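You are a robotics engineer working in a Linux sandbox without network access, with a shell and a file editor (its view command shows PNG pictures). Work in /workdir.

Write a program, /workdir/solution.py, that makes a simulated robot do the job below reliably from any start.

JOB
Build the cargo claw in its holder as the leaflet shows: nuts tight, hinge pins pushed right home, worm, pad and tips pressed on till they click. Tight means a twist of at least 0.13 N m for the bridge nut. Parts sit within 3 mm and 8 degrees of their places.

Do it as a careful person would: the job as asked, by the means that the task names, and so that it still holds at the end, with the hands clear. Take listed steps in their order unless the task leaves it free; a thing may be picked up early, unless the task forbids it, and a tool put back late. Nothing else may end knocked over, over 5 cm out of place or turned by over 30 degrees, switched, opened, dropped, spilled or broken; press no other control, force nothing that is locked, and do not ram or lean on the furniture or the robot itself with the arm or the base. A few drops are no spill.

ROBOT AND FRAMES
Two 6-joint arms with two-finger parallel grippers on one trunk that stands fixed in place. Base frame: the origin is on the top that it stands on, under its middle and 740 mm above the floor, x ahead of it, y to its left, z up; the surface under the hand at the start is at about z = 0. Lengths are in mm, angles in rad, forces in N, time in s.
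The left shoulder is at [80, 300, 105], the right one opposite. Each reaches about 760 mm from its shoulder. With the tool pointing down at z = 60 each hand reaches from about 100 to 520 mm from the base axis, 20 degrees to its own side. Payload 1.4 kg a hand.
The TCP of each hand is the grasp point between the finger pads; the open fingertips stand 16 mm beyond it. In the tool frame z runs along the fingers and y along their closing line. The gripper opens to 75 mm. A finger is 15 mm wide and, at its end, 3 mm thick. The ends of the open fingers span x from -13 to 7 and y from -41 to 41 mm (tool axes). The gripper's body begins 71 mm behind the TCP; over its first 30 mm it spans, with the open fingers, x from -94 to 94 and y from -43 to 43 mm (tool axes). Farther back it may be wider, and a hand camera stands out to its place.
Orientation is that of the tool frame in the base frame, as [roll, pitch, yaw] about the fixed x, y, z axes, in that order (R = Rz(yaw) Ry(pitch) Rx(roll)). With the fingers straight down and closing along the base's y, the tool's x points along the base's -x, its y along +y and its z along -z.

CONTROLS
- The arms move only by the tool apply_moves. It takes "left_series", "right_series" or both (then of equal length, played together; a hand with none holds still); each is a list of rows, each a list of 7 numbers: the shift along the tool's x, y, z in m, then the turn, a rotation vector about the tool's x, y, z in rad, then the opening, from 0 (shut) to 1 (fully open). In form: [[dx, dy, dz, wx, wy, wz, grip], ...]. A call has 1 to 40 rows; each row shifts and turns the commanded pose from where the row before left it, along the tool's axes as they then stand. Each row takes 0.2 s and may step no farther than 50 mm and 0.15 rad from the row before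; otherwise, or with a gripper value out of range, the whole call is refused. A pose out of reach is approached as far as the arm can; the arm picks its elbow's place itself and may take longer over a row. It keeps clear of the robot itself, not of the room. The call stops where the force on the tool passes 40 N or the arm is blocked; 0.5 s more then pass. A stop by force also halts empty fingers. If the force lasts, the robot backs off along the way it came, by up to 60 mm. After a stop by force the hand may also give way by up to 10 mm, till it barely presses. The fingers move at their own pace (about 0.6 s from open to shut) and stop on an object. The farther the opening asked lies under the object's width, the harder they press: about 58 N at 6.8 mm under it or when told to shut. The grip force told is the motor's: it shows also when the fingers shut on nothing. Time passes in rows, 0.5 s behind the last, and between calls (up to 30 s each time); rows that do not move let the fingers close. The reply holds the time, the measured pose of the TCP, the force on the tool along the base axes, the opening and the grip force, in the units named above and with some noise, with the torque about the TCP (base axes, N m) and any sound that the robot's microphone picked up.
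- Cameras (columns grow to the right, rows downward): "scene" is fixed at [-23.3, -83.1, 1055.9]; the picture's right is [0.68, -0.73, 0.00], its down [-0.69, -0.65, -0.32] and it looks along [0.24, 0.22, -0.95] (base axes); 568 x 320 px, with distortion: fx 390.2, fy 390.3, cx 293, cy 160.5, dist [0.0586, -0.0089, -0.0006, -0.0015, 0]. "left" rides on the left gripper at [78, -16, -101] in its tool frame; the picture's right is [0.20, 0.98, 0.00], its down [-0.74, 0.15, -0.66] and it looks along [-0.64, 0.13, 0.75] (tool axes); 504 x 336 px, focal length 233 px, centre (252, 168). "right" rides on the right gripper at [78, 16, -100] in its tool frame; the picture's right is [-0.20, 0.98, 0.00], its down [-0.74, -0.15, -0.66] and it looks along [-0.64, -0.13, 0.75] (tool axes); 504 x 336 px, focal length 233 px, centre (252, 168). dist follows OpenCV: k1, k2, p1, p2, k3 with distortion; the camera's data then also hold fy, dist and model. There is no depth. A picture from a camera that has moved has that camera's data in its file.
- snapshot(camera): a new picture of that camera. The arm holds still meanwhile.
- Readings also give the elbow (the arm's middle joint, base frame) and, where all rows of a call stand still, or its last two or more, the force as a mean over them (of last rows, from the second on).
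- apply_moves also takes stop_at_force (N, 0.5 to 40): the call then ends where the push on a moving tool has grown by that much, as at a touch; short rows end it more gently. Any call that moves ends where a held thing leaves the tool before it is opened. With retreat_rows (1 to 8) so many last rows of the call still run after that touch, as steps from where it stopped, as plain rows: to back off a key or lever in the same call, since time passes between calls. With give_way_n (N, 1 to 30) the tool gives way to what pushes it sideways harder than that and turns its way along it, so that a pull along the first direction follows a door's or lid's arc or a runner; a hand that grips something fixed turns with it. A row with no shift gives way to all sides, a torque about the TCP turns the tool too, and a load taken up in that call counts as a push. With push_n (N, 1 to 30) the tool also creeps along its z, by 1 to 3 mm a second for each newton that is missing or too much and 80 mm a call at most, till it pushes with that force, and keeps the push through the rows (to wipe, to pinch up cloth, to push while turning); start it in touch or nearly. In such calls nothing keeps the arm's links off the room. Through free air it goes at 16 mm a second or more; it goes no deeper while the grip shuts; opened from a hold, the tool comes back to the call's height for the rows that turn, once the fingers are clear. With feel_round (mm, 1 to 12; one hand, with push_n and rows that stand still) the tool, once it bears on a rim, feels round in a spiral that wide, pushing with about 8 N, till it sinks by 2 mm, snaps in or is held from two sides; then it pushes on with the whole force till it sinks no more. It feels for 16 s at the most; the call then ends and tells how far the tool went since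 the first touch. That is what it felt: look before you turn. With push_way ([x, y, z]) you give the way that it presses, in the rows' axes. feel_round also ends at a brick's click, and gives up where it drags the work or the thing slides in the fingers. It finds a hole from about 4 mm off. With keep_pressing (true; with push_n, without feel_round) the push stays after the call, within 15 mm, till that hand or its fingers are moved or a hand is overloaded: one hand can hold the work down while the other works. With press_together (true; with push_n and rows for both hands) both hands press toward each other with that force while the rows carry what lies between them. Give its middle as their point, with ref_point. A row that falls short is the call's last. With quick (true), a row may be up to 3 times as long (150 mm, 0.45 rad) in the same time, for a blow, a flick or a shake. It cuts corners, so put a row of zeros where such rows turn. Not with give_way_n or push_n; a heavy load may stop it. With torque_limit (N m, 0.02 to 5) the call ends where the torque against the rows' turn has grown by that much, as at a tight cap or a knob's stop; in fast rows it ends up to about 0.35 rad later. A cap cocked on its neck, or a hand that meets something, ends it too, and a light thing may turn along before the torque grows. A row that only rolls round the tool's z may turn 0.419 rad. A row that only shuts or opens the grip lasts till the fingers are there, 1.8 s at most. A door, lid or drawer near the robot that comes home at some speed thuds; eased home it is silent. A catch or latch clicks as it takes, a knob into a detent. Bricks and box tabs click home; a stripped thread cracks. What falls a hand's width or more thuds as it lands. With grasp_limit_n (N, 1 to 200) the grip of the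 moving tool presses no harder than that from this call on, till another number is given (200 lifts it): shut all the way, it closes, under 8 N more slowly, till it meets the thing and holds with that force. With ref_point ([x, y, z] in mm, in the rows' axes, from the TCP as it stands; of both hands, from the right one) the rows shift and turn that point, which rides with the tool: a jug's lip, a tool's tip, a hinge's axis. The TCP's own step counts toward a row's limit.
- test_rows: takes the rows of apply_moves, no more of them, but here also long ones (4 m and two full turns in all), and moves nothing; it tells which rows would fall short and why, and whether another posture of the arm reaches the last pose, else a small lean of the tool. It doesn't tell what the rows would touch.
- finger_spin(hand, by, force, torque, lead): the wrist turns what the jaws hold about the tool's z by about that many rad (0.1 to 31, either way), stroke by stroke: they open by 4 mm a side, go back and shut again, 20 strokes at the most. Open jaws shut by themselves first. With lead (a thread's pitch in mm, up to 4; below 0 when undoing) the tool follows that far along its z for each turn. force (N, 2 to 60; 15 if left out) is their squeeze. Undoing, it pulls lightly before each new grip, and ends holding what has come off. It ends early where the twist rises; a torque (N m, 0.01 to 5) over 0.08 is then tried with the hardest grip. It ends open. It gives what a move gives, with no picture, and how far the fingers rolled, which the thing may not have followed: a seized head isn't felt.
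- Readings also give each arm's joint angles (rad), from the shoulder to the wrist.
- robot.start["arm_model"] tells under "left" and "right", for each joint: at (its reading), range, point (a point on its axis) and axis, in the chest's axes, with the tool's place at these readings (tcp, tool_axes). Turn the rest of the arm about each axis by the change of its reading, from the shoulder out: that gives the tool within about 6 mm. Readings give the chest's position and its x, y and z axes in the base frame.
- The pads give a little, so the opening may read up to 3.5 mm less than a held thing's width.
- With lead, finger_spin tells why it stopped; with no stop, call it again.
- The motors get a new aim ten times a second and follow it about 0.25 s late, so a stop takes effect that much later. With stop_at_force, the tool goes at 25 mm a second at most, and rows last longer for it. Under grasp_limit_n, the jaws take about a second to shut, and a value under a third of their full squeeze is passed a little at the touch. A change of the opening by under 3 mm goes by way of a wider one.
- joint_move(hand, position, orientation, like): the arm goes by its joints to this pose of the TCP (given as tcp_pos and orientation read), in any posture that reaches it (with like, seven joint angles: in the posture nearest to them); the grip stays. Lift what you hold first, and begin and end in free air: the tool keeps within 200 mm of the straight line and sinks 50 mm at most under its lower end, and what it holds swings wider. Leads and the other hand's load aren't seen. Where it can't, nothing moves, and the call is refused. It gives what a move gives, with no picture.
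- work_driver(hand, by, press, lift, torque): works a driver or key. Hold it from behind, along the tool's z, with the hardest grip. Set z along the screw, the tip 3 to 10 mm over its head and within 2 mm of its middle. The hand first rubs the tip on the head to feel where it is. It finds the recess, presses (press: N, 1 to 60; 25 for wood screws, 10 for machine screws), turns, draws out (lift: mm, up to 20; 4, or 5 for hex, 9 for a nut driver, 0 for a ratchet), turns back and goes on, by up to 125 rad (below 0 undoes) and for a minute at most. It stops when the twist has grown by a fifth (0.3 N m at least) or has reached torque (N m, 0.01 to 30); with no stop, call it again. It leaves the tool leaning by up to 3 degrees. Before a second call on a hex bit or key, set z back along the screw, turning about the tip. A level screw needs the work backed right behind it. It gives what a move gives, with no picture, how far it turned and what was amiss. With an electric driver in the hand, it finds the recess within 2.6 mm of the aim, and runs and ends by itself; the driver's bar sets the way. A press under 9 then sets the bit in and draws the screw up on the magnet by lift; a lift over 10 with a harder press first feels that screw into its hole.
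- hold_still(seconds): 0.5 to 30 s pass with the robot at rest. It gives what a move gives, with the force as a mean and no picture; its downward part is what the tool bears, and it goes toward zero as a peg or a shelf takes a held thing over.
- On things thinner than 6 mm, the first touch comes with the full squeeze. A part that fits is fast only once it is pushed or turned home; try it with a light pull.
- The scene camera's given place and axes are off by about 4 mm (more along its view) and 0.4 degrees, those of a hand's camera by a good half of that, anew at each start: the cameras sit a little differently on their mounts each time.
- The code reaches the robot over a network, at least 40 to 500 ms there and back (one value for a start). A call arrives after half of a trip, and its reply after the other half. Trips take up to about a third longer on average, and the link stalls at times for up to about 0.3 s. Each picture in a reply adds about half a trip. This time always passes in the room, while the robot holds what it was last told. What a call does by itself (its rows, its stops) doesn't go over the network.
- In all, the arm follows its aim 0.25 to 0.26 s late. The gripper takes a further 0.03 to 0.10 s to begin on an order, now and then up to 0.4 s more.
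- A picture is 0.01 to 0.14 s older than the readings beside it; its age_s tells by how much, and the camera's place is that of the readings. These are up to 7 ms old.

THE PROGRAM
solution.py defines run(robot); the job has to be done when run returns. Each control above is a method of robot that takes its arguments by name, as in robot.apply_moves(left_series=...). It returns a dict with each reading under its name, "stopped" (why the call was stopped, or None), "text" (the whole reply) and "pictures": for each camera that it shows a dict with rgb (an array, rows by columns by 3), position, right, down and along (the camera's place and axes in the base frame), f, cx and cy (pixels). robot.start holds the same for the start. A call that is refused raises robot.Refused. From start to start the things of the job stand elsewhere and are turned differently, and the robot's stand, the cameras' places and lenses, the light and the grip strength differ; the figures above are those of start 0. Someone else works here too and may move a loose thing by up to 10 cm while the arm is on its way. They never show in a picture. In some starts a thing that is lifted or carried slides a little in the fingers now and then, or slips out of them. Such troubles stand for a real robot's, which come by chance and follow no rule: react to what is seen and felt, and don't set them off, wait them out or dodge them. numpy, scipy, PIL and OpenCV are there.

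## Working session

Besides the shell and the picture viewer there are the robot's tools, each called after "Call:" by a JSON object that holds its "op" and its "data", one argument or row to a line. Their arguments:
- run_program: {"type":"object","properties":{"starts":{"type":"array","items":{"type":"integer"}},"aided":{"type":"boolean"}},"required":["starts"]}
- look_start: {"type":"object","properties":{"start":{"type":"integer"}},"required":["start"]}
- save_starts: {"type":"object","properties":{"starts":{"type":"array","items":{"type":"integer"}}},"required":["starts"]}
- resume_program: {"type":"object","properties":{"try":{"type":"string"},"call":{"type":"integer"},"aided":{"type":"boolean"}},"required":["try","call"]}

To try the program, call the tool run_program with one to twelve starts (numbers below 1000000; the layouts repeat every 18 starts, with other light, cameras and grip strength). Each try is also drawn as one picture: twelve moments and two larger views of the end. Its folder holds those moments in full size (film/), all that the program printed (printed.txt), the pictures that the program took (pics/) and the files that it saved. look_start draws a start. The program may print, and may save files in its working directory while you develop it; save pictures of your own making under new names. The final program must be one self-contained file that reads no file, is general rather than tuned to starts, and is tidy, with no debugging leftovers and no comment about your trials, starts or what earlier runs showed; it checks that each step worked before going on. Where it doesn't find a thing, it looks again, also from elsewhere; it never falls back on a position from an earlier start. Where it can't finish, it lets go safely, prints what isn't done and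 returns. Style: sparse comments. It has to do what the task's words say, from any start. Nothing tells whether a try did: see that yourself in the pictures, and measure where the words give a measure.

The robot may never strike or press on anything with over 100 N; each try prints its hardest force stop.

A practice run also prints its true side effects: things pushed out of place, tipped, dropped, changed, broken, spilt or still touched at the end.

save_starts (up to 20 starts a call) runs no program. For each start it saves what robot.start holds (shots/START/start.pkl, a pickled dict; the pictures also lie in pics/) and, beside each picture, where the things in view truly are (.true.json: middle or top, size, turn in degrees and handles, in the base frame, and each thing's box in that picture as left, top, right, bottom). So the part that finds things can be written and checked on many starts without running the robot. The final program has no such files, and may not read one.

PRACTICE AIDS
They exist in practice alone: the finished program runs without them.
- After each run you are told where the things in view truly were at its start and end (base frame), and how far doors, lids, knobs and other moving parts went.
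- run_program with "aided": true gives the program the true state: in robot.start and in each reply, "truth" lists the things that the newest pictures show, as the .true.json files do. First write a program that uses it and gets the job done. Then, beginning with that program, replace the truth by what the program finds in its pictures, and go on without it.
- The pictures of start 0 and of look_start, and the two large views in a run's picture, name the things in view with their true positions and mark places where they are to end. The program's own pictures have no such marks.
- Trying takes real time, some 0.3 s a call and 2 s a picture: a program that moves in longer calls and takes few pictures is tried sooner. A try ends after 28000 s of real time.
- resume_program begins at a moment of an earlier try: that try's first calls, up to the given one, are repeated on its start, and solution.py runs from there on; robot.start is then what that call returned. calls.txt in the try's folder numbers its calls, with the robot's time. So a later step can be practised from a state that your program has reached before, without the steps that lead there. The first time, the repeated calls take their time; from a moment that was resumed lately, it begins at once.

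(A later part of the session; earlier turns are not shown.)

```bash
cd /workdir && cat src/d_arm.py src/e_parts.py
```

```text
# ---------------------------------------------------------------- the arms

class Setback(Exception):
    """A step went wrong in a way that a fresh look and another try may mend."""


class Belief:
    """Mean and covariance of all the small unknowns: the arms' errors and the poses of things."""

    def __init__(self):
        self.x, self.P = np.zeros(0), np.zeros((0, 0))

    def add(self, mean, sd):
        first = len(self.x)
        self.x = np.r_[self.x, np.ones(6) * mean]
        self.P = np.pad(self.P, (0, 6))
        self.P[first:, first:] = np.diag((np.ones(6) * sd) ** 2)
        return slice(first, first + 6)

    def reset(self, block, cov):
        self.x[block] = self.P[block] = self.P[:, block] = 0
        self.P[block, block] = cov

    def fade(self, block, keep, sd):
        self.x[block] *= keep
        self.P[block] *= keep
        self.P[:, block] *= keep
        self.P[block, block] += np.diag(sd ** 2) * (1 - keep ** 2)

    def loosen(self, block, cov):
        self.P[block, block] += cov

    def tie(self, block, H):
        """Adds H @ x to a block."""
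        F = np.eye(len(self.x))
        F[block] += H
        self.x, self.P = F @ self.x, F @ self.P @ F.T

    def absorb(self, H, before, change, after):
        """Takes in that H @ x has moved by change and its covariance has shrunk from before to after."""
        K = np.linalg.solve(before, H @ self.P).T
        self.x += K @ change
        self.P -= K @ (before - after) @ K.T
        self.P = (self.P + self.P.T) / 2


class Linkage:
    """An arm's kinematics. Its angles are heading, shoulder, elbow, wrist pitch, wrist tilt and roll."""

    def __init__(self, model, chest):
        real = [i for i, (low, high) in enumerate(model["range"]) if high > low]
        at, span, P, A = (np.array(model[k], float)[real] for k in ("at", "range", "point", "axis"))
        P += chest
        tool = frame(Rotation.from_matrix(np.array(model["tool_axes"]).T).as_matrix(), np.add(model["tcp"], chest))
        wrist = P[5] + unit(A[5]) * ((P[4] - P[5]) @ unit(A[5]))
        ahead = np.cross(A[1], UP)
        self.base = P[0] * [1, 1, 0]
        plane = (np.array([P[1], P[2], P[3], wrist]) - self.base) @ np.array([ahead, UP]).T
        self.shoulder, self.lengths = plane[0], norm(np.diff(plane, axis=0), axis=1)
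        self.wrist = apply(inv(tool), wrist)
        now = self.solve(tool)
        signs = np.sign((self.chain(now)[2] * A).sum(1))
        self.limits = np.sort(now[:, None] + signs[:, None] * (span - at[:, None]))
        self.limits[2, 0] = 0.12

    def points(self, q):
        """Shoulder, elbow, wrist pitch joint and wrist, for one set of angles or many."""
        pitch = np.cumsum(q[..., 1:4], axis=-1)
        steps = np.stack([np.sin(pitch), np.cos(pitch)], -1) * self.lengths[:, None]
        r, z = np.moveaxis(self.shoulder + np.cumsum(np.insert(steps, 0, 0, axis=-2), axis=-2), -1, 0)
        return self.base + np.stack([r * np.cos(q[..., :1]), r * np.sin(q[..., :1]), z], -1)

    def pose(self, q):
        R = spin(2, q[..., 0]) @ spin(1, q[..., 1:4].sum(-1)) @ spin(0, q[..., 4]) @ spin(2, q[..., 5])
        return frame(R, self.points(q)[..., 3, :] - R @ self.wrist)

    def chain(self, q):
        """The tool's pose, and a point and the axis of each joint."""
        T, P, M = self.pose(q), self.points(q), spin(2, q[0]) @ spin(1, q[1:4].sum())
        return T, np.vstack([self.base, P, P[3]]), np.array([UP, M[:, 1], M[:, 1], M[:, 1], M[:, 0], T[:3, 2]])

    def solve(self, T):
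        """Angles for one or many tool poses; nan where the arm is too short."""
        R = T[..., :3, :3]
        W = T[..., :3, 3] + R @ self.wrist - self.base
        heading = np.arctan2(W[..., 1], W[..., 0])
        c, s = np.cos(heading)[..., None], np.sin(heading)[..., None]
        ahead, side = c * R[..., 0, :] + s * R[..., 1, :], c * R[..., 1, :] - s * R[..., 0, :]
        pitch = np.arctan2(ahead[..., 2], R[..., 2, 2]) % (2 * np.pi)
        r = np.hypot(W[..., 0], W[..., 1]) - self.shoulder[0] - self.lengths[2] * np.sin(pitch)
        z = W[..., 2] - self.shoulder[1] - self.lengths[2] * np.cos(pitch)
        a, b = self.lengths[:2]
        bend = (r * r + z * z - a * a - b * b) / (2 * a * b)
        elbow = np.arccos(np.where(abs(bend) < 1, bend, np.nan))
        shoulder = np.arctan2(r, z) - np.arctan2(b * np.sin(elbow), a + b * np.cos(elbow))
        return np.stack([heading, shoulder, elbow, pitch - shoulder - elbow, -np.arcsin(np.clip(side[..., 2], -1, 1)),
                         np.arctan2(side[..., 0], side[..., 1])], -1)

    def room(self, q):
        """How far the angles keep from the joints' ends."""
        return np.nan_to_num(np.minimum(q - self.limits[:, 0], self.limits[:, 1] - q).min(-1), nan=-1)

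    @staticmethod
    def load(q):
        """Rough torques of the arm's own weight, in N m."""
        upper, fore, hand = np.moveaxis(np.sin(np.cumsum(q[..., 1:4], axis=-1)), -1, 0)
        wrist = hand * (1.0 + 0.5 * np.cos(q[..., 4]))
        tilt = 0.5 * np.sin(q[..., 4]) * np.cos(q[..., 1:4].sum(-1))
        return np.stack([0 * tilt, 8.6 * upper + 5.2 * fore + wrist, 5.2 * fore + wrist, wrist, tilt, 0 * tilt], -1)


def camera_pose(data):
    axes = np.array([data["right"], data["down"], data["along"]]).T
    return frame(Rotation.from_matrix(axes).as_matrix(), data["position"])


class Arm:
    """One arm: where it truly is, and how to move it in spite of its soft, sticky joints."""

    DRIFT = np.array([1.5, 1.5, 2, 3, 3, 3]) / 1000
    HOME = shift(338, 0, 115) @ turn_y(180)
    STIFFNESS = np.array([80, 80, 80, 10, 10, 10])
    WIDEST = 75.0

    def __init__(self, robot, name, belief):
        self.robot, self.name, self.belief = robot, name, belief
        self.link = Linkage(robot.start["arm_model"][name], np.array(robot.start["chest position"], float))
        self.offset = belief.add(np.array([0, 0, 10, 14, 0, 0]) / 1000, np.array([25, 12, 15, 30, 32, 30]) / 1000)
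        self.play = belief.add(np.array([-3, -1, -0.5, -1.5, -2, -3]) / 1000, np.array([1, 0.7, 0.7, 1.5, 1.5, 2]) / 1000)
        self.sag = belief.add(np.array([0, 0.3, 0, 6, 14, 0]) / 1000, np.array([0, 0.7, 0.9, 2, 4, 0]) / 1000)
        self.drift = belief.add(0, self.DRIFT)
        self.stand = belief.add(0, np.array([1, 1, 1.5, 0.004, 0.005, 0.001]))
        self.mount = belief.add(0, np.array([1.8, 1.8, 3, 0.005, 0.005, 0.005]))
        self.way, self.q, self.held = np.zeros(6), self.link.solve(moved(self.HOME, self.link.base)), None
        # The readings are zeroed at the home pose: there the joints' errors leave the TCP in place.
        T, G = self.place()
        G[:, self.stand] = G[:, self.drift] = 0
        belief.tie(self.stand, np.vstack([skew(T[:3, 3]) @ G[3:] - G[:3], 0 * G[3:]]))
        self.q = None
        self.lag = np.array([[5, 18, 21, 17, 14, 16], [6, 19, 15, 16, 14, 16]]) / 1000
        self.read(robot.start)
        self.aim, self.opening = self.q.copy(), self.width
        self.lens = inv(self.link.pose(self.q)) @ camera_pose(robot.start["pictures"][name])

    def read(self, reply):
        get = lambda key: np.array(reply[f"{self.name}_{key}"], float)
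        self.note(frame(Rotation.from_euler("xyz", get("orientation")).as_matrix(), get("tcp_pos")))
        self.width, self.force, self.moment = float(get("grip_width")), get("contact_force"), get("moment")
        self.squeeze, self.text = float(get("finger_force")), reply["text"]

    def note(self, T):
        q = self.link.solve(T)
        if self.q is not None:
            self.way = np.clip(self.way + (q - self.q) * (abs(q - self.q) > 0.001) / 0.003, -1, 1)
            self.belief.fade(self.drift, np.exp(-norm(q - self.q) / 0.5), self.DRIFT)
        self.q = q

    def bend(self, q):
        x = self.belief.x
        return x[self.offset] + x[self.drift] + x[self.play] * self.way + x[self.sag] * self.link.load(q)

    def footing(self):
        return shift(*self.link.base) @ twist(self.belief.x[self.stand]) @ shift(*-self.link.base)

    def tool(self, q=None):
        q = self.q if q is None else q
        return self.footing() @ self.link.pose(q + self.bend(q))

    def joints_for(self, T):
        """The readings at which the tool truly has the pose, or the poses, T."""
        q = self.link.solve(inv(self.footing()) @ T)
        return q - self.bend(q)

    def lens_pose(self):
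        return self.lens @ twist(self.belief.x[self.mount])

    def place(self):
        """The tool's pose, and its world twist per change of the belief."""
        T, P, A = self.link.chain(self.q + self.bend(self.q))
        J, G = np.vstack([np.cross(P, A).T, A.T]), np.zeros((6, len(self.belief.x)))
        G[:, self.offset] = G[:, self.drift] = J
        G[:, self.play], G[:, self.sag] = J * self.way, J * self.link.load(self.q)
        G[:, self.stand] = adjoint(shift(*self.link.base))
        return self.footing() @ T, G

    def camera(self):
        T, G = self.place()
        C = T @ self.lens_pose()
        G[:, self.mount] = adjoint(C)
        return C, G

    def jacobian(self, point):
        """Shift of a point that rides with the tool, and turn of the tool, per turn of each joint."""
        _, P, A = self.link.chain(self.q + self.bend(self.q))
        return np.vstack([np.cross(A, apply(inv(self.footing()), point) - P).T, A.T])

    def snapshot(self):
        data = self.robot.snapshot(camera=self.name)["pictures"][self.name]
        self.note(camera_pose(data) @ inv(self.lens))
        return Picture(data)

    def rows(self, aims, opening):
        poses = self.link.pose(np.array([self.aim, *aims]))
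        steps = [untwist(inv(a) @ b) for a, b in zip(poses, poses[1:])]
        return [[*(s[:3] / 1000).tolist(), *s[3:].tolist(), float(np.clip(opening / self.WIDEST, 0, 1))] for s in steps]

    def spaced(self, aims):
        """The aims, with more between them where a row would be too long."""
        out = []
        for a, b in zip([self.aim, *aims], aims):
            step = untwist(inv(self.link.pose(a)) @ self.link.pose(b))
            n = int(max(norm(step[:3]) / 44, norm(step[3:]) / 0.135)) + 1
            out += [a + (b - a) * k / n for k in range(1, n + 1)]
        return out

    def send(self, aims, opening=None, **options):
        """Plays commanded angles as rows. Tells whether all of them ran."""
        self.opening = self.opening if opening is None else opening
        aims = self.spaced(aims)
        for first in range(0, len(aims), 40):
            part = aims[first:first + 40]
            reply = self.robot.apply_moves(**{self.name + "_series": self.rows(part, self.opening)}, **options)
            self.read(reply)
            self.aim = part[-1]
            if reply["stopped"] or "out of reach" in reply["text"]:
                self.aim = self.q.copy()
                return False
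        return True

    def lead(self, change):
        """How far the aim must run ahead for the joints to move by change."""
        return np.where(change > 0, self.lag[1], self.lag[0]) * np.tanh(change / 0.002)

    def within_limits(self, q):
        return np.clip(q, self.link.limits[:, 0] + 0.004, self.link.limits[:, 1] - 0.004)

    def resample(self, path, speed):
        """Angles along a path from here, one a row, at about speed mm/s and easing out."""
        dense = [self.q]
        for q in path:
            n = int(abs(q - dense[-1]).max() / 0.04) + 1
            dense += list(dense[-1] + (q - dense[-1]) * np.arange(1, n + 1)[:, None] / n)
        poses = self.link.pose(np.array(dense))
        steps = [untwist(inv(a) @ b) for a, b in zip(poses, poses[1:])]
        time = np.cumsum([0] + [max(norm(s[:3]) / speed, norm(s[3:]) / min(0.62, speed / 150)) + 1e-6 for s in steps])
        n = int(time[-1] / 0.2 + 0.8) + 1
        pace = np.minimum(np.minimum(np.arange(1, n + 1), np.arange(n, 0, -1)) / 1.7, 1)
        at = np.cumsum(pace) / pace.sum() * time[-1]
        return np.array([np.interp(at, time, joint) for joint in np.transpose(dense)]).T

    def follow(self, path, speed=190, opening=None, rest=1, **options):
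        """Moves through a list of angles, as they will be read."""
        path, start = self.resample(path, speed), self.q
        change = np.diff(np.vstack([start, path]), axis=0)
        aims = list(self.within_limits(path + self.lead(change)))
        if not self.send(aims + aims[-1:] * rest, opening, **options):
            return False
        went = (abs(change[-1]) > 0.004) & (abs(path[-1] - start) > 0.03) & (abs(change[-1]) < 0.03) & (rest > 0)
        for j in np.flatnonzero(went):
            k = int(change[-1, j] > 0)
            self.lag[k, j] += 0.15 * np.clip(abs(self.aim[j] - self.q[j]) - self.lag[k, j], -0.008, 0.008)
        return True

    def line(self, goal, start=None):
        """Angles along a straight line to a true tool pose."""
        start = self.tool() if start is None else start
        step = untwist(inv(start) @ goal)
        n = int(norm(step[:3]) / 15 + norm(step[3:]) / 0.1) + 1
        return self.joints_for(np.array([start @ twist(step * k / n) for k in range(1, n + 1)]))

    def wait(self, rows=1, opening=None):
        return self.send([self.aim] * rows, opening)

    def push(self, force, point, rows=3):
        """Presses with a force at a point that rides with the tool and bears on something."""
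        change = self.jacobian(apply(self.tool(), point))[:3].T @ force / 1000 / self.STIFFNESS
        aim = self.within_limits(self.q + change + self.lead(change / 10))
        return self.send([self.aim + (aim - self.aim) * k / rows for k in range(1, rows + 1)] + [aim])

    def relax(self):
        return self.send([(self.aim + self.q) / 2, self.q])

    def nudge(self, goal, point, tight):
        """One correction toward a tool pose, by the joints that will do it most exactly.

        tight holds the errors that count as one unit: a 3 x 3 weighting for the point (in tool axes)
        and an angle for the turn. Returns the error in such units before the correction."""
        T = self.tool()
        at = apply(T, point)
        weight = np.zeros((6, 6))
        weight[:3, :3], weight[3:, 3:] = tight[0], np.eye(3) / rad(tight[1])
        error = weight @ np.r_[apply(goal, point) - at, rotvec(goal[:3, :3] @ T[:3, :3].T)]
        if norm(error) < 1:
            return norm(error)
        J, best = weight @ self.jacobian(at), (np.inf, None)
        scatter = (J * J).sum(0) * (np.array([1.0, 4.5, 3.5, 1.8, 1.8, 7]) / 1000) ** 2
        for chosen in itertools.product((0, 1), repeat=6):
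            part = J * chosen
            change = np.linalg.solve(part.T @ part + np.eye(6), part.T @ error)
            cost = norm(error - J @ change) ** 2 + 0.6 * scatter @ chosen
            if any(chosen) and cost < best[0] and self.link.room(self.q + change) > 0.005:
                best = cost, change
        if best[1] is None or not self.send([self.within_limits(self.q + best[1] + self.lead(4 * best[1]))] * 2):
            raise Setback("the arm cannot get there")
        return norm(error)

    def settle(self, goal, point=(0, 0, 0), mm=0.5, slack=2.0, way=UP, deg=1.5, tries=6):
        """Trims the tool to within mm across way, slack along it, and deg. Tells whether it got there."""
        along = np.outer(way, way)
        tight = (np.eye(3) - along) / mm + along / slack, deg
        return any(self.nudge(goal, point, tight) < 1 for _ in range(tries))
# ---------------------------------------------------------------- what the things look like

STUD, HINGE = 26.92, (46.02, 0, 63.6)
CLEVISES = [turn_z(45 + 90 * k) for k in range(4)]
SLOTS = [shift(0, 58 * k - 87, 10) for k in range(4)]


def holder_solids():
    solids = [(box(-80, 80, -80, 80, 0, 10, 8.6), "plate"), (box(-51.55, 51.55, -51.55, 51.55, 10, 14.65, 4), "grey"),
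              (box(-10.66, 10.66, -13.76, -10.91, 14.65, 34.65), "grey"),
              (box(-10.66, 10.66, 31.39, 33.17, 14.65, 34.65), "grey")]
    for s in (-1, 1):
        solids += [(rod(5.12, 14.65, 77, s * STUD), "post"),
                   (lathe((2.64, 77), (2.64, 96.65), (1.64, 98.65), x=s * STUD), "bright"),
                   (box(s * 10.66, s * 13.68, -13.76, 33.17, 14.65, 34.65), "grey")]
    cheek = [(32.97, 14.65), (58.77, 14.65), (58.77, 70.8), (55.92, 73.65), (35.82, 73.65), (32.97, 70.8)]
    for k, clevis in enumerate(CLEVISES):
        solids += placed(turn_z(90 * k), [(box(52.75, 61.31, -15.24, 15.24, 10, 19.3), "black")])
        solids += placed(clevis, [
            (slab(cheek, 6.19, 12.85), "grey"), (slab(cheek, -12.85, -6.19), "grey"),
            (box(32.97, 58.77, -6.19, 6.19, 14.65, 51.6), "grey"), (box(56.9, 58.77, -6.19, 6.19, 51.6, 57.5), "grey"),
            (box(32.97, 35.7, -6.19, 6.19, 51.6, 57.5), "grey"),
            (slab(circle(5.08, HINGE[0], HINGE[2]), -12.9, -12), "brass"),
            (slab(circle(2.26, HINGE[0], HINGE[2]), -12.95, -12), "hole")])
    return solids


def servo_solids():
    body = [(box(-10, 10, -10.2, 30.4, z0, z1), m)
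            for z0, z1, m in ((0, 9.1, "black"), (9.1, 26.5, "purple"), (26.5, 37, "black"))]
    flanges = [(box(-9.3, 9.3, y0, y1, 26.8, 28.8), "black") for y0, y1 in ((-17.6, -10.2), (30.4, 37.8))]
    return body + flanges + [(lathe((2.8, 37), (2.8, 43), (1.8, 44)), "brass")]


def bridge_solids():
    solids = [(rod(11.6, 0, 11.5), "blue"), (lathe((3.4, 11.5), (3.4, 17), (2.4, 18)), "steel"),
              (box(-STUD, STUD, -3.5, 3.5, 0, 11.1), "blue")]
    for x in (-STUD, STUD):
        solids += [(rod(6.45, 0, 11.3, x), "blue"), (rod(2.4, 10, 11.35, x), "hole")]
    return solids


def pin_solids():
    return placed(turn_y(90), [(loft((square(5), -24.5), (square(6), -23.5), (square(6), 0)), "orange"),
                               (lathe((2.4, 0), (2.4, 20), (1.2, 22.5)), "steel")])


def finger_solids():
    outlines = ([(-32.6, 8), (-9.6, 8), (-9.6, 25.5), (-31, 25.5)], [(-9.6, 0), (9.6, 0), (9.6, 25), (-9.6, 25.5)],
                [(-9.6, 25.5), (9.6, 25), (30.2, 58.9), (15, 58.9)],
                [(15, 58.9), (30.2, 58.9), (10.7, 91), (-2, 91), (-2, 86)])
    return [(slab(outline, -6, 6), "white") for outline in outlines] + [(box(1, 9, -4, 4, 91, 101), "white")]


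def rack_solids():
    cheeks = [(box(-13.7, 13.7, side * 6.5, side * 12.2, 0, 14.75), "wood") for side in (-1, 1)]
    return [(box(-40, 40, -115, 115, 0, 10, 4), "wood")] + [s for slot in SLOTS for s in placed(slot, cheeks)]


WORM_SOLIDS = [(lathe((9.8, 0), (11.7, 2.6), (11.7, 17.8), (10.2, 21.1)), "cream"),
        (lathe((3.3, 21.1), (3.3, 30.5), (2.3, 32)), "steel")]
BUSH_SOLIDS = [(rod(8, 0, 10), "brass"), (rod(3.8, 9, 10.05), "hole")]
NUT_SOLIDS = [(rod(4.5, 0, 4.5), "mirror"), (rod(8.5, 4.5, 13.9), "mirror"), (rod(8.5, 13.9, 14), "bright"),
       (rod(2.46, 13, 14.05), "hole")]
PAD_SOLIDS = [(lathe((11, 0), (11, 12.35), (8.1, 16)), "black")]
TIP_SOLIDS = [(loft((square(7.5), 0), (square(7.5), 15.1), (square(5.7), 20)), "red")]


def jaw_solids(side):
    """One jaw, with its pad at y = 0."""
    layers = [(rect(back, front, side * inner, side * outer), z) for z, back, front, inner, outer in (
        (14, -3.74, 5.95, -0.24, 2.62), (8, -11.36, 5.41, 0.06, 4.05), (0, -19.78, 5.47, 0.46, 5.46),
        (-11.92, -30.6, 5.57, 1.06, 7.45), (-49.72, -62, 5.86, 2.95, 23), (-70, -94, 5.9, 3, 23))]
    return [(loft(a, b), "jaw") for a, b in zip(layers, layers[1:])]


JAWS = {side: Shape(jaw_solids(side)) for side in (-1, 1)}
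PALM = Shape([(box(-90, 14, -43, 43, -100, -56), "jaw")])
HAND_BODY = surface([
    (box(-96, 8, -45, 45, -84, -68), "jaw"), (rod(33, -205, -78, -44), "jaw"),
    (box(70, 102, -33, 33, -125, -93), "jaw"), (box(-16, 80, -22, 22, -138, -116), "jaw")], 10)
PINCH = np.array([0.5, 0, 10])


def pointing(heading, lean):
    """A tool that points down with its jaws' slopes toward heading, and leans that way."""
    return turn_z(heading) @ turn_y(180 - lean)


def grips(width, points, headings=(0,), cost=0.0, leans=range(-20, 46, 5)):
    """Tool poses in a part's frame, each with the part's width there and a cost."""
    return [(shift(*point) @ pointing(heading, lean) @ shift(*-PINCH), width, cost + 0.2 * k + ((lean - 10) / 35) ** 2)
            for k, point in enumerate(points) for heading in headings for lean in leans]


def folds(n, turn=turn_z):
    return [turn(360 * k / n) for k in range(n)]


class Kind:
    """A sort of thing: its shape and leading tints, the turns that leave it the same, its grips and ways of lying."""

    def __init__(self, name, solids, key, turns, holds=(), count=1, rests=(), headings=range(0, 360, 20)):
        self.name, self.shape, self.key, self.count = name, Shape(solids), tint_set(key), count
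        self.turns, self.round = np.array(turns), len(turns) > 4
        self.middle = (self.shape.V.min(0) + self.shape.V.max(0)) / 2
        self.radius = norm(self.shape.V - self.middle, axis=1).max()
        self.rests = []
        for rest in (np.eye(4), *rests):
            rest = moved(rest, -UP * apply(rest, self.shape.V)[:, 2].min())
            alike = sum(angle(rest[2, :3], turn[:3, :3] @ rest[2, :3]) < 1 for turn in turns)
            self.rests += [turn_z(heading) @ rest for heading in headings if heading < 360 / alike]
        if holds:
            holds = [hold for hold in holds if self.shape.distance(apply(hold[0], HAND_BODY)) > 2]
            self.grips, self.widths, self.costs = (np.array(column) for column in zip(*holds))
            self.points = surface(solids, 4)


HOLDER = Kind("holder", holder_solids(), "dark", folds(1), headings=range(-40, 41, 10))
RACK = Kind("rack", rack_solids(), "wood brass", folds(2), headings=range(0, 180, 10))
SERVO = Kind("servo", servo_solids(), "dark purple", folds(1), grips(20, [(0, y, 32) for y in (10, 16, 4, 21)], (90, 270)))
WORM = Kind("worm", WORM_SOLIDS, "light", folds(24), grips(23.4, [(0, 0, 13), (0, 0, 17)]))
BUSH = Kind("bush", BUSH_SOLIDS, "brass", folds(24), grips(16, [(0, 0, 9.5)]))
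BRIDGE = Kind("bridge", bridge_solids(), "blue", folds(2), grips(23.2, [(0, 0, 9.8)]))
NUT = Kind("nut", NUT_SOLIDS, "light", folds(24), grips(17, [(0, 0, 12)]), 2)
PAD = Kind("pad", PAD_SOLIDS, "dark", folds(24), grips(22, [(0, 0, 10)]))
FINGER = Kind("finger", finger_solids(), "light", folds(1),
              grips(12, [(17, 0, 51), (21, 0, 60), (11, 0, 42), (15, 0, 71), (9, 0, 82)], (0, 180))
              + grips(8, [(5, 0, 100)], (90, 270), 3), 4, headings=())
PIN = Kind("pin", pin_solids(), "orange", folds(4, turn_x), grips(12, [(-14, 0, 3.8), (-19, 0, 3.8), (-9, 0, 3.8)], (0, 180)), 4)
TIP = Kind("tip", TIP_SOLIDS, "red", folds(4), grips(15, [(0, 0, 11)]), 4)
PARTS = [SERVO, WORM, BUSH, BRIDGE, NUT, PAD, FINGER, PIN, TIP]
```

```bash
cd /workdir && cat src/f_world.py src/g_space.py src/h_bench.py
```

```text
# ---------------------------------------------------------------- where the things are

def lying(kind, T, mm, deg, sink=0.01):
    """Covariance of a thing that rests at T and is unsure in its place and heading alone."""
    A = adjoint(frame(T[:3, :3].T))
    return A @ spread([mm, mm, sink], [0.01, 0.01, 0.01 if kind.round and abs(T[2, 2]) > 0.9 else deg]) @ A.T


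class Thing:
    """A shape with an uncertain pose on the table, on another thing or in a hand."""

    def __init__(self, belief, kind, T, cov):
        self.belief, self.kind, self.block = belief, kind, belief.add(0, 0)
        self.shape, self.middle, self.radius = kind.shape, kind.middle, kind.radius
        self.put(None, T, cov)

    def put(self, parent, T, cov):
        self.parent, self.origin = parent, T
        self.belief.reset(self.block, cov)

    def local(self):
        return self.origin @ twist(self.belief.x[self.block])

    def place(self):
        """The pose, and its world twist per change of the belief."""
        W, G = self.parent.place() if self.parent else (np.eye(4), np.zeros((6, len(self.belief.x))))
        W = W @ self.local()
        G[:, self.block] = adjoint(W)
        return W, G

    def centre(self):
        return apply(self.pose(), self.middle)

    def gap(self, other):
        return norm(self.centre() - other.centre())

    def pose(self):
        if self.parent is None:
            return self.local()
        return (self.parent.tool() if isinstance(self.parent, Arm) else self.parent.pose()) @ self.local()


class View:
    """A fresh picture of a hand camera, in which things can be measured."""

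    def __init__(self, arm, things, pic=None):
        self.arm, self.things, self.belief = arm, things, arm.belief
        self.pic = pic or arm.snapshot()

    def hand(self):
        T = inv(self.arm.lens_pose())
        return [(PALM, T)] + [(JAWS[s], T @ shift(0, s * self.arm.width / 2)) for s in JAWS]

    def others(self, thing, T):
        """The hand, and the things that lie before or behind the one at T."""
        eye, items = inv(self.arm.camera()[0]), self.hand()
        P = apply(T, thing.middle)
        for other in self.things:
            if other is not thing:
                U = eye @ other.pose()
                Q = apply(U, other.middle)
                if rad(angle(P, Q)) < 1.2 * (thing.radius / norm(P) + other.radius / norm(Q)) + 0.05:
                    items.append((other.shape, U))
        return items

    def blur(self, thing, T):
        """Covariance of what a model's flaws make of a fitted pose; depth is the least sure."""
        P = apply(T, thing.middle)
        along, scale = T[:3, :3].T @ unit(P), norm(P) / self.pic.f
        cov = spread(0.15 * scale + 0.03, np.degrees(0.2 * scale / thing.radius))
        cov[:3, :3] += np.outer(along, along) * (0.12 * scale * norm(P) / thing.radius) ** 2
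        A = adjoint(shift(*thing.middle))
        return A @ cov @ A.T

    def spacing(self, thing, T):
        return float(np.clip(thing.radius * self.pic.f / norm(apply(T, thing.middle)) / 25, 1.3, 3))

    def fit(self, thing):
        """Fits a thing about where it is believed to be."""
        (C, eye), (W, G) = self.arm.camera(), thing.place()
        H, T = adjoint(inv(W)) @ (G - eye), inv(C) @ W
        cov, P = H @ self.belief.P @ H.T + self.blur(thing, T), apply(T, thing.middle)
        J = (np.eye(3) - np.outer(unit(P), unit(P))) @ T[:3, :3] @ np.c_[np.eye(3), -skew(thing.middle)]
        reach = 3 * np.sqrt(np.linalg.eigvalsh(J @ cov @ J.T)[-1]) * self.pic.f / max(P[2], 30)
        step = self.spacing(thing, T)
        if reach > 5:
            fit = search_fit(self.pic, thing.shape, T, cov, self.others(thing, T), min(reach, 60), step=step)
        else:
            fit = Fit(self.pic, thing.shape, T, cov, self.others(thing, T), step=step)
        fit.H, fit.before, fit.change = H, cov, untwist(inv(T) @ fit.T)
        fit.shown, fit.tinted = self.likeness(thing.kind, fit.T, self.others(thing, fit.T))[:2]
        return fit

    def take(self, fit):
        """Learns from a fit; the less so, the farther the linear model has had to stretch."""
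        stretch = min(0.3, 2 * norm(fit.change[3:]) + norm(fit.change[:3]) / 300)
        self.belief.absorb(fit.H, fit.before, fit.change, fit.cov + stretch ** 2 * (fit.before - fit.cov))
        return stretch

    def measure(self, thing, score=0.45, surprise=6.0, again=True):
        """Fits a thing and, if the fit is good, learns from it."""
        fit = self.fit(thing)
        fit.good = fit.score > score and fit.count > 15 and fit.surprise < surprise and fit.tinted > 0.5
        if fit.good and self.take(fit) > 0.08 and again:
            self.measure(thing, score, surprise, False)
        return fit

    def measure_jaws(self):
        """Learns from the sight of the jaws' blades how the camera sits on the hand."""
        blades = Shape([s for side in JAWS for s in placed(shift(0, side * self.arm.width / 2), JAWS[side].solids[:4])])
        T, H = inv(self.arm.lens_pose()), np.zeros((6, len(self.belief.x)))
        H[:, self.arm.mount] = -adjoint(inv(T))
        cov = H @ self.belief.P @ H.T + spread(0.15, 0.1)
        fit = search_fit(self.pic, blades, T, cov, [(PALM, T)], 14)
        if fit.score > 0.45 and fit.surprise < 6:
            self.belief.absorb(H, cov, untwist(inv(T) @ fit.T), fit.cov)
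        return fit

    def sees(self, thing, margin=0):
        P = apply(inv(self.arm.camera()[0]) @ thing.pose(), thing.middle)
        return 40 < P[2] and norm(P) < 560 and self.pic.inside(self.pic.project(P), -margin * thing.radius * self.pic.f / P[2])

    def covered(self):
        """The pixels that the hand and the known things account for."""
        eye, mask = inv(self.arm.camera()[0]), np.zeros(self.pic.rgb.shape[:2], np.uint8)
        for shape, T in self.hand() + [(thing.shape, eye @ thing.pose()) for thing in self.things]:
            for V, _ in shape.solids:
                P = apply(T, V)
                if P[:, 2].min() > 20:
                    cv2.fillConvexPoly(mask, cv2.convexHull(np.round(self.pic.project(P)).astype(np.int32)), 1)
        return grown(mask, 2)

    def likeness(self, kind, T, others=(), covered=None):
        """How much of a thing at T is in sight, how much of that has its tints, how much of its surroundings
        is table, and the middle of its leading tints."""
        P = apply(T, kind.shape.V)
        grid = self.pic.window(P)
        if grid.size < 18 or P[:, 2].min() < 20:
            return 0, 0, 0, None
        rays, (u, v) = self.pic.rays(grid.reshape(-1, 2)), np.moveaxis(grid, -1, 0)
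        depth, solid, _ = kind.shape.cast(T, rays)
        body, material = np.isfinite(depth).reshape(u.shape), kind.shape.material[solid].reshape(u.shape)
        plain = (first_hits(others, rays)[0] >= depth).reshape(u.shape) if covered is None else ~covered[v, u]
        tint, core, ring = self.pic.tints[v, u], grown(body, -1) & plain, grown(body, 3) & ~grown(body, 1) & plain
        leading = body & plain & (SHOWS[material] & kind.key).any(-1) & ~SHOWS[material, 0]
        if not core.any() or not leading.any():
            return 0, 0, 0, None
        shown = (body & plain).sum() / body.sum() * self.pic.inside(self.pic.project(P), 0).mean()
        return shown, SHOWS[material, tint][core].mean(), (tint[ring] == 0).sum() / (ring.sum() + 1), grid[leading].mean(0)

    def ground(self, uv, height):
        """The point at some height that a pixel shows."""
        C = self.arm.camera()[0]
        ray = C[:3, :3] @ self.pic.rays(np.asarray(uv, float))
        return C[:3, 3] + ray * (height - C[2, 3]) / min(ray[2], -0.05)

    def patches(self, kind, covered):
        """Middles of the unexplained patches that have a kind's tints and about its size."""
        mask = grown(grown(kind.key[self.pic.tints] & ~covered, -1), 1)
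        _, _, boxes, middles = cv2.connectedComponentsWithStats(mask.astype(np.uint8))
        eye = self.arm.camera()[0][:3, 3]
        for (_, _, width, height, area), uv in zip(boxes[1:], middles[1:]):
            spot = self.ground(uv, 10)
            scale = norm(spot - eye) / self.pic.f / norm(self.pic.rays(uv))
            if norm(spot - eye) < min(520, 2 * eye[2]) and spot[0] > -40 and area > 15:
                if 0.3 < np.sqrt(area) * scale / kind.radius and max(width, height) * scale / kind.radius < 3.6:
                    yield uv

    def doubt(self, W):
        """Covariance of the camera's pose, as it shows in a thing at W."""
        H = adjoint(inv(W)) @ self.arm.camera()[1]
        return H @ self.belief.P @ H.T

    def guesses(self, kind, uv, covered):
        """The best fits of a kind, in any of its ways of lying, to the patch at uv."""
        C, rough = self.arm.camera()[0], []
        for rest in kind.rests:
            middle = apply(rest, kind.middle)
            W = moved(rest, self.ground(uv, middle[2]) - middle)
            for last in (False, False, True)[kind in PARTS:]:
                shown, tinted, clean, at = self.likeness(kind, inv(C) @ W, covered=covered)
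                if at is not None and not last:
                    W = moved(W, self.ground(uv, middle[2]) - self.ground(at, middle[2]))
            rough.append((tinted * clean * (shown > 0.4), W))
        for rating, W in sorted(rough, key=lambda pair: -pair[0])[:3]:
            if rating > 0.3:
                probe, T = Thing(Belief(), kind, W, 0), inv(C) @ W
                cov = lying(kind, W, 3 + kind.radius / 6, 10, 1) + self.doubt(W)
                fit = search_fit(self.pic, kind.shape, T, cov, self.others(probe, T), 5 + kind.radius / 6, step=self.spacing(probe, T))
                shown, tinted, clean, _ = self.likeness(kind, fit.T, covered=covered)
                if shown > 0.6 and fit.count > 18 and fit.score > 0.55 and fit.score * tinted * clean > (0.5 if kind in PARTS else 0.36):
                    found, middle = C @ fit.T, apply(W, kind.middle)
                    turn = rot(UP * rotvec(found[:3, :3] @ W[:3, :3].T)) @ W[:3, :3]
                    spot = self.ground(self.pic.project(apply(fit.T, kind.middle)), middle[2])
                    yield fit.score * tinted * clean, kind, frame(turn, spot - turn @ kind.middle)

    def adopt(self, kind, W):
        """Adds a thing at W if the picture bears it out."""
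        thing = Thing(self.belief, kind, W, lying(kind, W, 15, 5))
        if self.measure(thing, 0.55, 4.5).good:
            self.things[:] = [old for old in self.things if old.parent or old.gap(thing) > 0.5 * min(kind.radius, old.radius)]
            self.things.append(thing)

    def discover(self, kinds, near=None):
        covered, eye = self.covered(), inv(self.arm.camera()[0])
        found = [guess for kind in kinds for uv in self.patches(kind, covered)
                 if near is None or norm(self.ground(uv, 10) - near) < 640 for guess in self.guesses(kind, uv, covered)]
        taken = []
        for _, kind, W in sorted(found, key=lambda guess: -guess[0]):
            P = apply(eye @ W, kind.middle)
            if all(rad(angle(P, other)) > 0.8 * radius / norm(other) for other, radius in taken):
                taken.append((P, kind.radius))
                self.adopt(kind, W)

    def discover_fingers(self, rack):
        for slot in SLOTS:
            poses = rack.pose() @ slot @ RACK.turns
            probes = [Thing(self.belief, FINGER, W, lying(FINGER, W, 1.5, 1.5, 0.2) + spread(0.01, 1)) for W in poses
                      if not any(old.kind is FINGER and norm(old.pose()[:3, 3] - W[:3, 3]) < 20 for old in self.things)]
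            fits = [(self.fit(probe), probe) for probe in probes if self.sees(probe)]
            fit, probe = max(fits, key=lambda pair: pair[0].score * pair[0].tinted, default=(None, None))
            if fit and fit.shown > 0.6 and fit.score > 0.5 and fit.tinted > 0.7:
                self.take(fit)
                self.things.append(probe)

    def study(self):
        """Measures the known things in sight, forgets loose ones that are gone, and adds new ones."""
        for thing in sorted(self.things, key=lambda thing: -thing.radius):
            if thing.parent is None and self.sees(thing, thing.kind not in PARTS) and (thing.kind not in PARTS or self.sure()):
                fit = self.measure(thing)
                if thing.kind in PARTS and not fit.good and fit.shown > 0.75:
                    self.things.remove(thing)
        for kind in (HOLDER, RACK):
            if not any(thing.kind is kind for thing in self.things):
                self.discover([kind])
        for thing in list(self.things):
            if thing.kind is RACK and self.sure():
                self.discover_fingers(thing)
            if thing.kind is HOLDER and self.sure():
                self.discover(PARTS, thing.centre())

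    def sure(self):
        """Whether the camera's tilt is known well enough to tell small things apart by their places."""
        return np.trace(self.doubt(np.eye(4))[3:5, 3:5]) < rad(1.2) ** 2
# ---------------------------------------------------------------- free space and ways through it

JAW_POINTS = {side: np.vstack([surface(JAWS[side].solids, 4.5), box(-3, 5.9, 0, 2.6 * side, 15.9, 16)]) for side in JAWS}
LINK_GIRTH = 38 * np.array([[1, 0, 0], [-1, 0, 0], [0, 1, 0], [0, -1, 0], [0, 0, -1]])


def hand_points(width):
    return np.vstack([HAND_BODY] + [JAW_POINTS[s] + [0, s * width / 2, 0] for s in JAWS])


class Terrain:
    """Height maps of the obstacles, grown by each of a few margins."""

    MARGINS = (1, 2.5, 5, 10, 20)
    CORNER, SIZE = np.array([-300, -1000]), (1200, 2000)

    def __init__(self, solids):
        self.maps = [np.zeros(self.SIZE, np.int16) for _ in self.MARGINS]
        for V in sorted(solids, key=lambda V: V[:, 2].max()):
            outline = cv2.convexHull(np.round(8 * (V[:, :2] - self.CORNER)[:, ::-1]).astype(np.int32))
            for heights, margin in zip(self.maps, self.MARGINS):
                top = int(4 * (V[:, 2].max() + margin))
                cv2.fillConvexPoly(heights, outline, top, shift=3)
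                cv2.polylines(heights, [outline], True, top, int(2 * margin), shift=3)

    def clearance(self, X, floor=0.0):
        """The widest margin that each set of points keeps; from the table it keeps floor times as much."""
        at = np.clip(X[..., :2] - self.CORNER + 0.5, 0, np.subtract(self.SIZE, 1)).astype(np.int32)
        cell, z = at[..., 0] * self.SIZE[1] + at[..., 1], 4 * X[..., 2]
        clear, open_ = np.zeros(len(X)), np.arange(len(X))
        for heights, margin in zip(self.maps, self.MARGINS):
            open_ = open_[(z[open_] > np.maximum(heights.ravel()[cell[open_]], 4 * floor * margin)).all(1)]
            clear[open_] = margin
        return clear

    def around(self, arm, Q, points, floor=0.0):
        """The clearance of the forearm, and of points that ride with the tool, at each set of angles."""
        clear, share = np.zeros(len(Q)), np.linspace(0, 1, 5)[:, None]
        for first in range(0, len(Q), 200):
            q = Q[first:first + 200]
            P = arm.link.points(q)
            links = np.concatenate([P[:, 1:2] + share * (P[:, 2:3] - P[:, 1:2]), P[:, 3:]], 1)
            links = (links[:, :, None] + LINK_GIRTH).reshape(len(q), -1, 3)
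            clear[first:first + 200] = self.clearance(np.concatenate([apply(arm.tool(q), points), links], 1), floor)
        return clear

    def route(self, arm, goal, points, rng):
        """Angles to pass on the way to goal, each with the least clearance of its leg."""
        ends = np.array([arm.q, goal])
        high = np.c_[ends[:, 0], [[-0.2, 1.1, 1.6]] * 2, ends[:, 4:]]
        vias = [ends + (high - ends) * share for share in (0.15, 0.35, 0.6, 1)]
        vias += [arm.within_limits(arm.joints_for(moved(arm.tool(ends), UP * rise))) for rise in (20, 45, 80)]
        vias = np.vstack(vias)
        vias = np.vstack([vias, np.repeat(vias, 2, axis=0) + rng.normal(0, 0.2, (2 * len(vias), 6))])
        vias = vias[arm.link.room(vias) > 0]
        nodes = np.vstack([ends, vias[self.around(arm, vias, points) > 0]])
        length = norm((nodes[:, None] - nodes) * [400, 400, 300, 240, 190, 110], axis=2)
        cost, clear = length + 120, {}
        while True:
            before = dijkstra(cost, indices=0, return_predecessors=True)[1]
            if before[1] < 0:
                raise Setback("there is no free way")
            path = [1]
            while path[0]:
                path.insert(0, before[path[0]])
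            legs = list(zip(path, path[1:]))
            if all(leg in clear for leg in legs):
                return [(nodes[b], clear[a, b]) for a, b in legs]
            for a, b in set(legs) - set(clear):
                n = int(length[a, b] / 12) + 2
                c = self.around(arm, nodes[a] + (nodes[b] - nodes[a]) * (np.arange(n)[:, None] + 0.5) / n, points, 3)
                clear[a, b] = c.min()
                grazes = (c == 0).sum() - (a == 0) * (c[0] == 0)
                cost[a, b] = 0 if grazes else cost[a, b] + length[a, b] * np.mean((20 / np.maximum(c, 1)) ** 1.3 - 1)
# ---------------------------------------------------------------- looking about

STANCES = np.array([turn_z(way) @ turn_y(-tilt) @ pointing(roll - way, 0) for tilt in (0, 15, 30, 45, 60)
                    for way in range(0, 360, 30 if tilt else 360) for roll in range(0, 360, 20)])
CELLS = np.moveaxis(np.mgrid[0:900:10, -1000:1000:10, 0:1][..., 0], 0, -1) + np.array([5.0, 5, 0])
NEAR, AJAR = 430, 12


class Bench:
    """The two arms, and what they know of the table."""

    def __init__(self, robot):
        self.robot, self.belief, self.rng = robot, Belief(), np.random.default_rng(1)
        self.arms = [Arm(robot, name, self.belief) for name in ("left", "right")]
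        self.things, self.active = [], None
        self.seen, self.table = np.zeros(CELLS.shape[:2], bool), np.zeros(CELLS.shape[:2], bool)
        sides = [arm.tool()[1, 3] for arm in self.arms]
        self.ends = [min(sides[1] - 90, -NEAR), max(sides[0] + 90, NEAR)]

    def all(self, kind):
        return [thing for thing in self.things if thing.kind is kind]

    def loose(self, kind):
        return [thing for thing in self.all(kind) if thing.parent is None]

    def surroundings(self):
        """Solids that stand for the camera pole, the arms' feet and all that has not been seen to be bare table."""
        solids = [rod(52, 0, 1000)] + [rod(60, 0, 150, *arm.link.base[:2]) for arm in self.arms]
        solids += [box(-300, 900, -1000, self.ends[0], 0, 1000), box(-300, 900, self.ends[1], 1000, 0, 1000)]
        if not (self.all(HOLDER) and self.all(RACK)):
            solids.append(box(150, NEAR, -1000, 1000, 0, 112))
        free = self.table | (CELLS[..., 0] < NEAR)
        for thing in self.all(HOLDER) + self.all(RACK):
            V = apply(thing.pose(), thing.shape.V)[:, 1::-1] - CELLS[0, 0, 1::-1]
            free |= grown(cv2.fillConvexPoly(np.uint8(free) * 0, cv2.convexHull(np.int32(V / 10)), 1), 2)
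        free = grown(grown(free, 4), -4)
        fronts = 10 * np.argmin(np.vstack([free[:, ::2] & free[:, 1::2], np.zeros(100, bool)]), axis=0)
        return solids + [box(x, 900, y, y + 20, 0, 255) for x, y in zip(fronts, range(-1000, 1000, 20))]

    def terrain(self, arm, *without):
        solids = [apply(thing.pose(), V) for thing in self.things
                  if thing not in without and thing is not arm.held for V, _ in thing.shape.solids]
        other = self.arms[arm is self.arms[0]]
        q = other.q if other is self.active else self.parked(other)
        links = other.link.points(q)[1:, None] + 1.2 * LINK_GIRTH
        solids += [apply(other.tool(q), hand_points(AJAR)), links.reshape(-1, 3)]
        return Terrain(self.surroundings() + solids)

    def load_points(self, arm, width):
        points = hand_points(width)[::2]
        return np.vstack([points, apply(arm.held.local(), arm.held.kind.points)]) if arm.held else points

    def parked(self, arm):
        return np.array([0.15 * np.sign(arm.link.base[1]), -0.45, 1.25, 1.6, 0, 0])

    def use(self, arm):
        """Parks the arm that worked last, if it is not this one."""
        if self.active not in (None, arm):
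            self.travel(self.active, self.parked(self.active), AJAR)
        self.active = arm

    def travel(self, arm, goal, opening=None):
        self.use(arm)
        legs = self.terrain(arm).route(arm, goal, self.load_points(arm, max(arm.width, opening or 0)), self.rng)
        log("  travel", arm.name, [float(c) for _, c in legs])  #dev
        for k, (q, clear) in enumerate(legs):
            late = k == 0 and len(legs) > 1 and clear < 20
            if not arm.follow([q], np.interp(clear, [2.5, 20], [70, 220]), None if late else opening, int(q is legs[-1][0])):
                raise Setback("the arm was stopped on its way")

    def wake(self):
        """Raises both hands, and lets each camera learn its mount from the sight of its jaws."""
        for arm in self.arms:
            rise = arm.link.solve(moved(arm.link.pose(arm.q), 70 * UP))
            parked = self.parked(arm)
            arm.follow([arm.within_limits(rise), np.r_[rise[0], parked[1:]]], rest=0)
            arm.follow([parked], rest=0)
            for opening in (arm.WIDEST, 40, AJAR):
                arm.wait(2, opening)
                View(arm, self.things).measure_jaws()

    def look(self, arm):
        """Takes a picture and learns what it shows of the table."""
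        view = View(arm, self.things)
        view.study()
        eye = view.arm.camera()[0]
        P = apply(inv(eye), CELLS.reshape(-1, 3)).reshape(CELLS.shape)
        uv, covered = view.pic.project(P), view.covered()
        shown = view.pic.inside(uv) & (P[..., 2] > 0) & (norm(P, axis=2) < 1.75 * eye[2, 3])
        u, v = np.round(uv[shown]).astype(int).T
        self.table[shown] |= ~covered[v, u] & (view.pic.tints[v, u] == 0)
        if view.sure() == bool(self.all(HOLDER)):
            self.seen[shown] |= ~grown(covered, 10)[v, u] & view.pic.inside(uv[shown], 18) & (norm(P[shown], axis=1) < 470)
        rows = CELLS[0, self.table[:60].sum(0) > 8, 1]
        self.ends = [min([self.ends[0], *rows]), max([self.ends[1], *rows])]
        return view

    def look_at(self, point, distance, arms=None, unlike=()):
        """Looks at a point from above, if possible not from the directions in unlike. Returns the view, or None."""
        choices = []
        for arm in arms or self.arms:
            spot = apply(arm.lens, distance * unit([0, -0.2, 1]))
            poses = frame(STANCES[:, :3, :3], point - STANCES[:, :3, :3] @ spot)
            Q = arm.joints_for(poses)
            keep = arm.link.room(Q) > 0.08
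            keep[keep] = self.terrain(arm).around(arm, Q[keep], self.load_points(arm, arm.width), 3) >= 20
            for q, eye in zip(Q[keep], poses[keep] @ arm.lens):
                sight = unit(point - eye[:3, 3])
                cost = (angle(sight, -UP) / 30) ** 2 + 0.5 * norm((q - arm.q) * [1, 1, 1, 1, 1, 0.5]) + abs(q[4]) / 2
                cost += 1.5 * (arm is not self.active) + sum(max(0, 4 - angle(sight, old) / 10) for old in unlike)
                choices.append((cost, arm, q, sight))
        if not choices:
            return None
        _, arm, q, sight = min(choices, key=lambda choice: choice[0])
        self.travel(arm, q, None if arm.held else AJAR)
        view = self.look(arm)
        view.sight = sight
        return view

    def search(self, centre, done, arms=None):
        """Looks over the unseen table, outward from centre, until done(). Tells whether that came about."""
        reach = np.array([norm(CELLS - arm.link.base, axis=2) for arm in arms or self.arms])
        within = (reach.min(0) < 640) & (reach.min(0) > 90) & (norm(CELLS, axis=2) > 60) & (CELLS[..., 0] < 640)
        weight = within / (1 + (norm((CELLS - centre)[..., :2], axis=2) / 300) ** 2) * (norm(CELLS - centre, axis=2) < 700)
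        aimed = np.zeros_like(self.seen)
        while not done():
            wanted = weight * ~self.seen * (CELLS[..., 1] > self.ends[0] - 60) * (CELLS[..., 1] < self.ends[1] + 60)
            gain = cv2.GaussianBlur(wanted, (0, 0), 8, borderType=cv2.BORDER_CONSTANT) * (wanted > 0) * ~aimed
            if gain.max() < 0.004:
                return False
            spot = CELLS.reshape(-1, 3)[gain.argmax()]
            aimed |= norm(CELLS - spot, axis=2) < 70
            view = any(self.look_at(spot, distance, arms) for distance in (310, 400, 230))
            log("search", spot, view, "%.3f" % gain.max(), self.ends, sorted(t.kind.name for t in self.things))  #dev
        return True

    def survey(self):
        """Finds the holder, gauges both arms on it, then finds the parts."""
        if not self.search(np.array([300.0, 0, 0]), lambda: self.all(HOLDER)):
            raise Setback("the holder was not found")
        self.holder, gauged = self.all(HOLDER)[0], []
        self.seen[:] = False
        for arm in sorted(self.arms, key=lambda arm: arm is not self.active):
            sights = []
            for distance in (200, 260, 200):
                view = self.look_at(self.holder.centre(), distance, [arm], sights)
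                sights += [view.sight] if view else []
            gauged += [arm] * (len(sights) > 1)
        self.hands = gauged
        self.search(self.holder.centre(), lambda: self.all(RACK) and all(len(self.all(kind)) >= kind.count for kind in PARTS), gauged)
```

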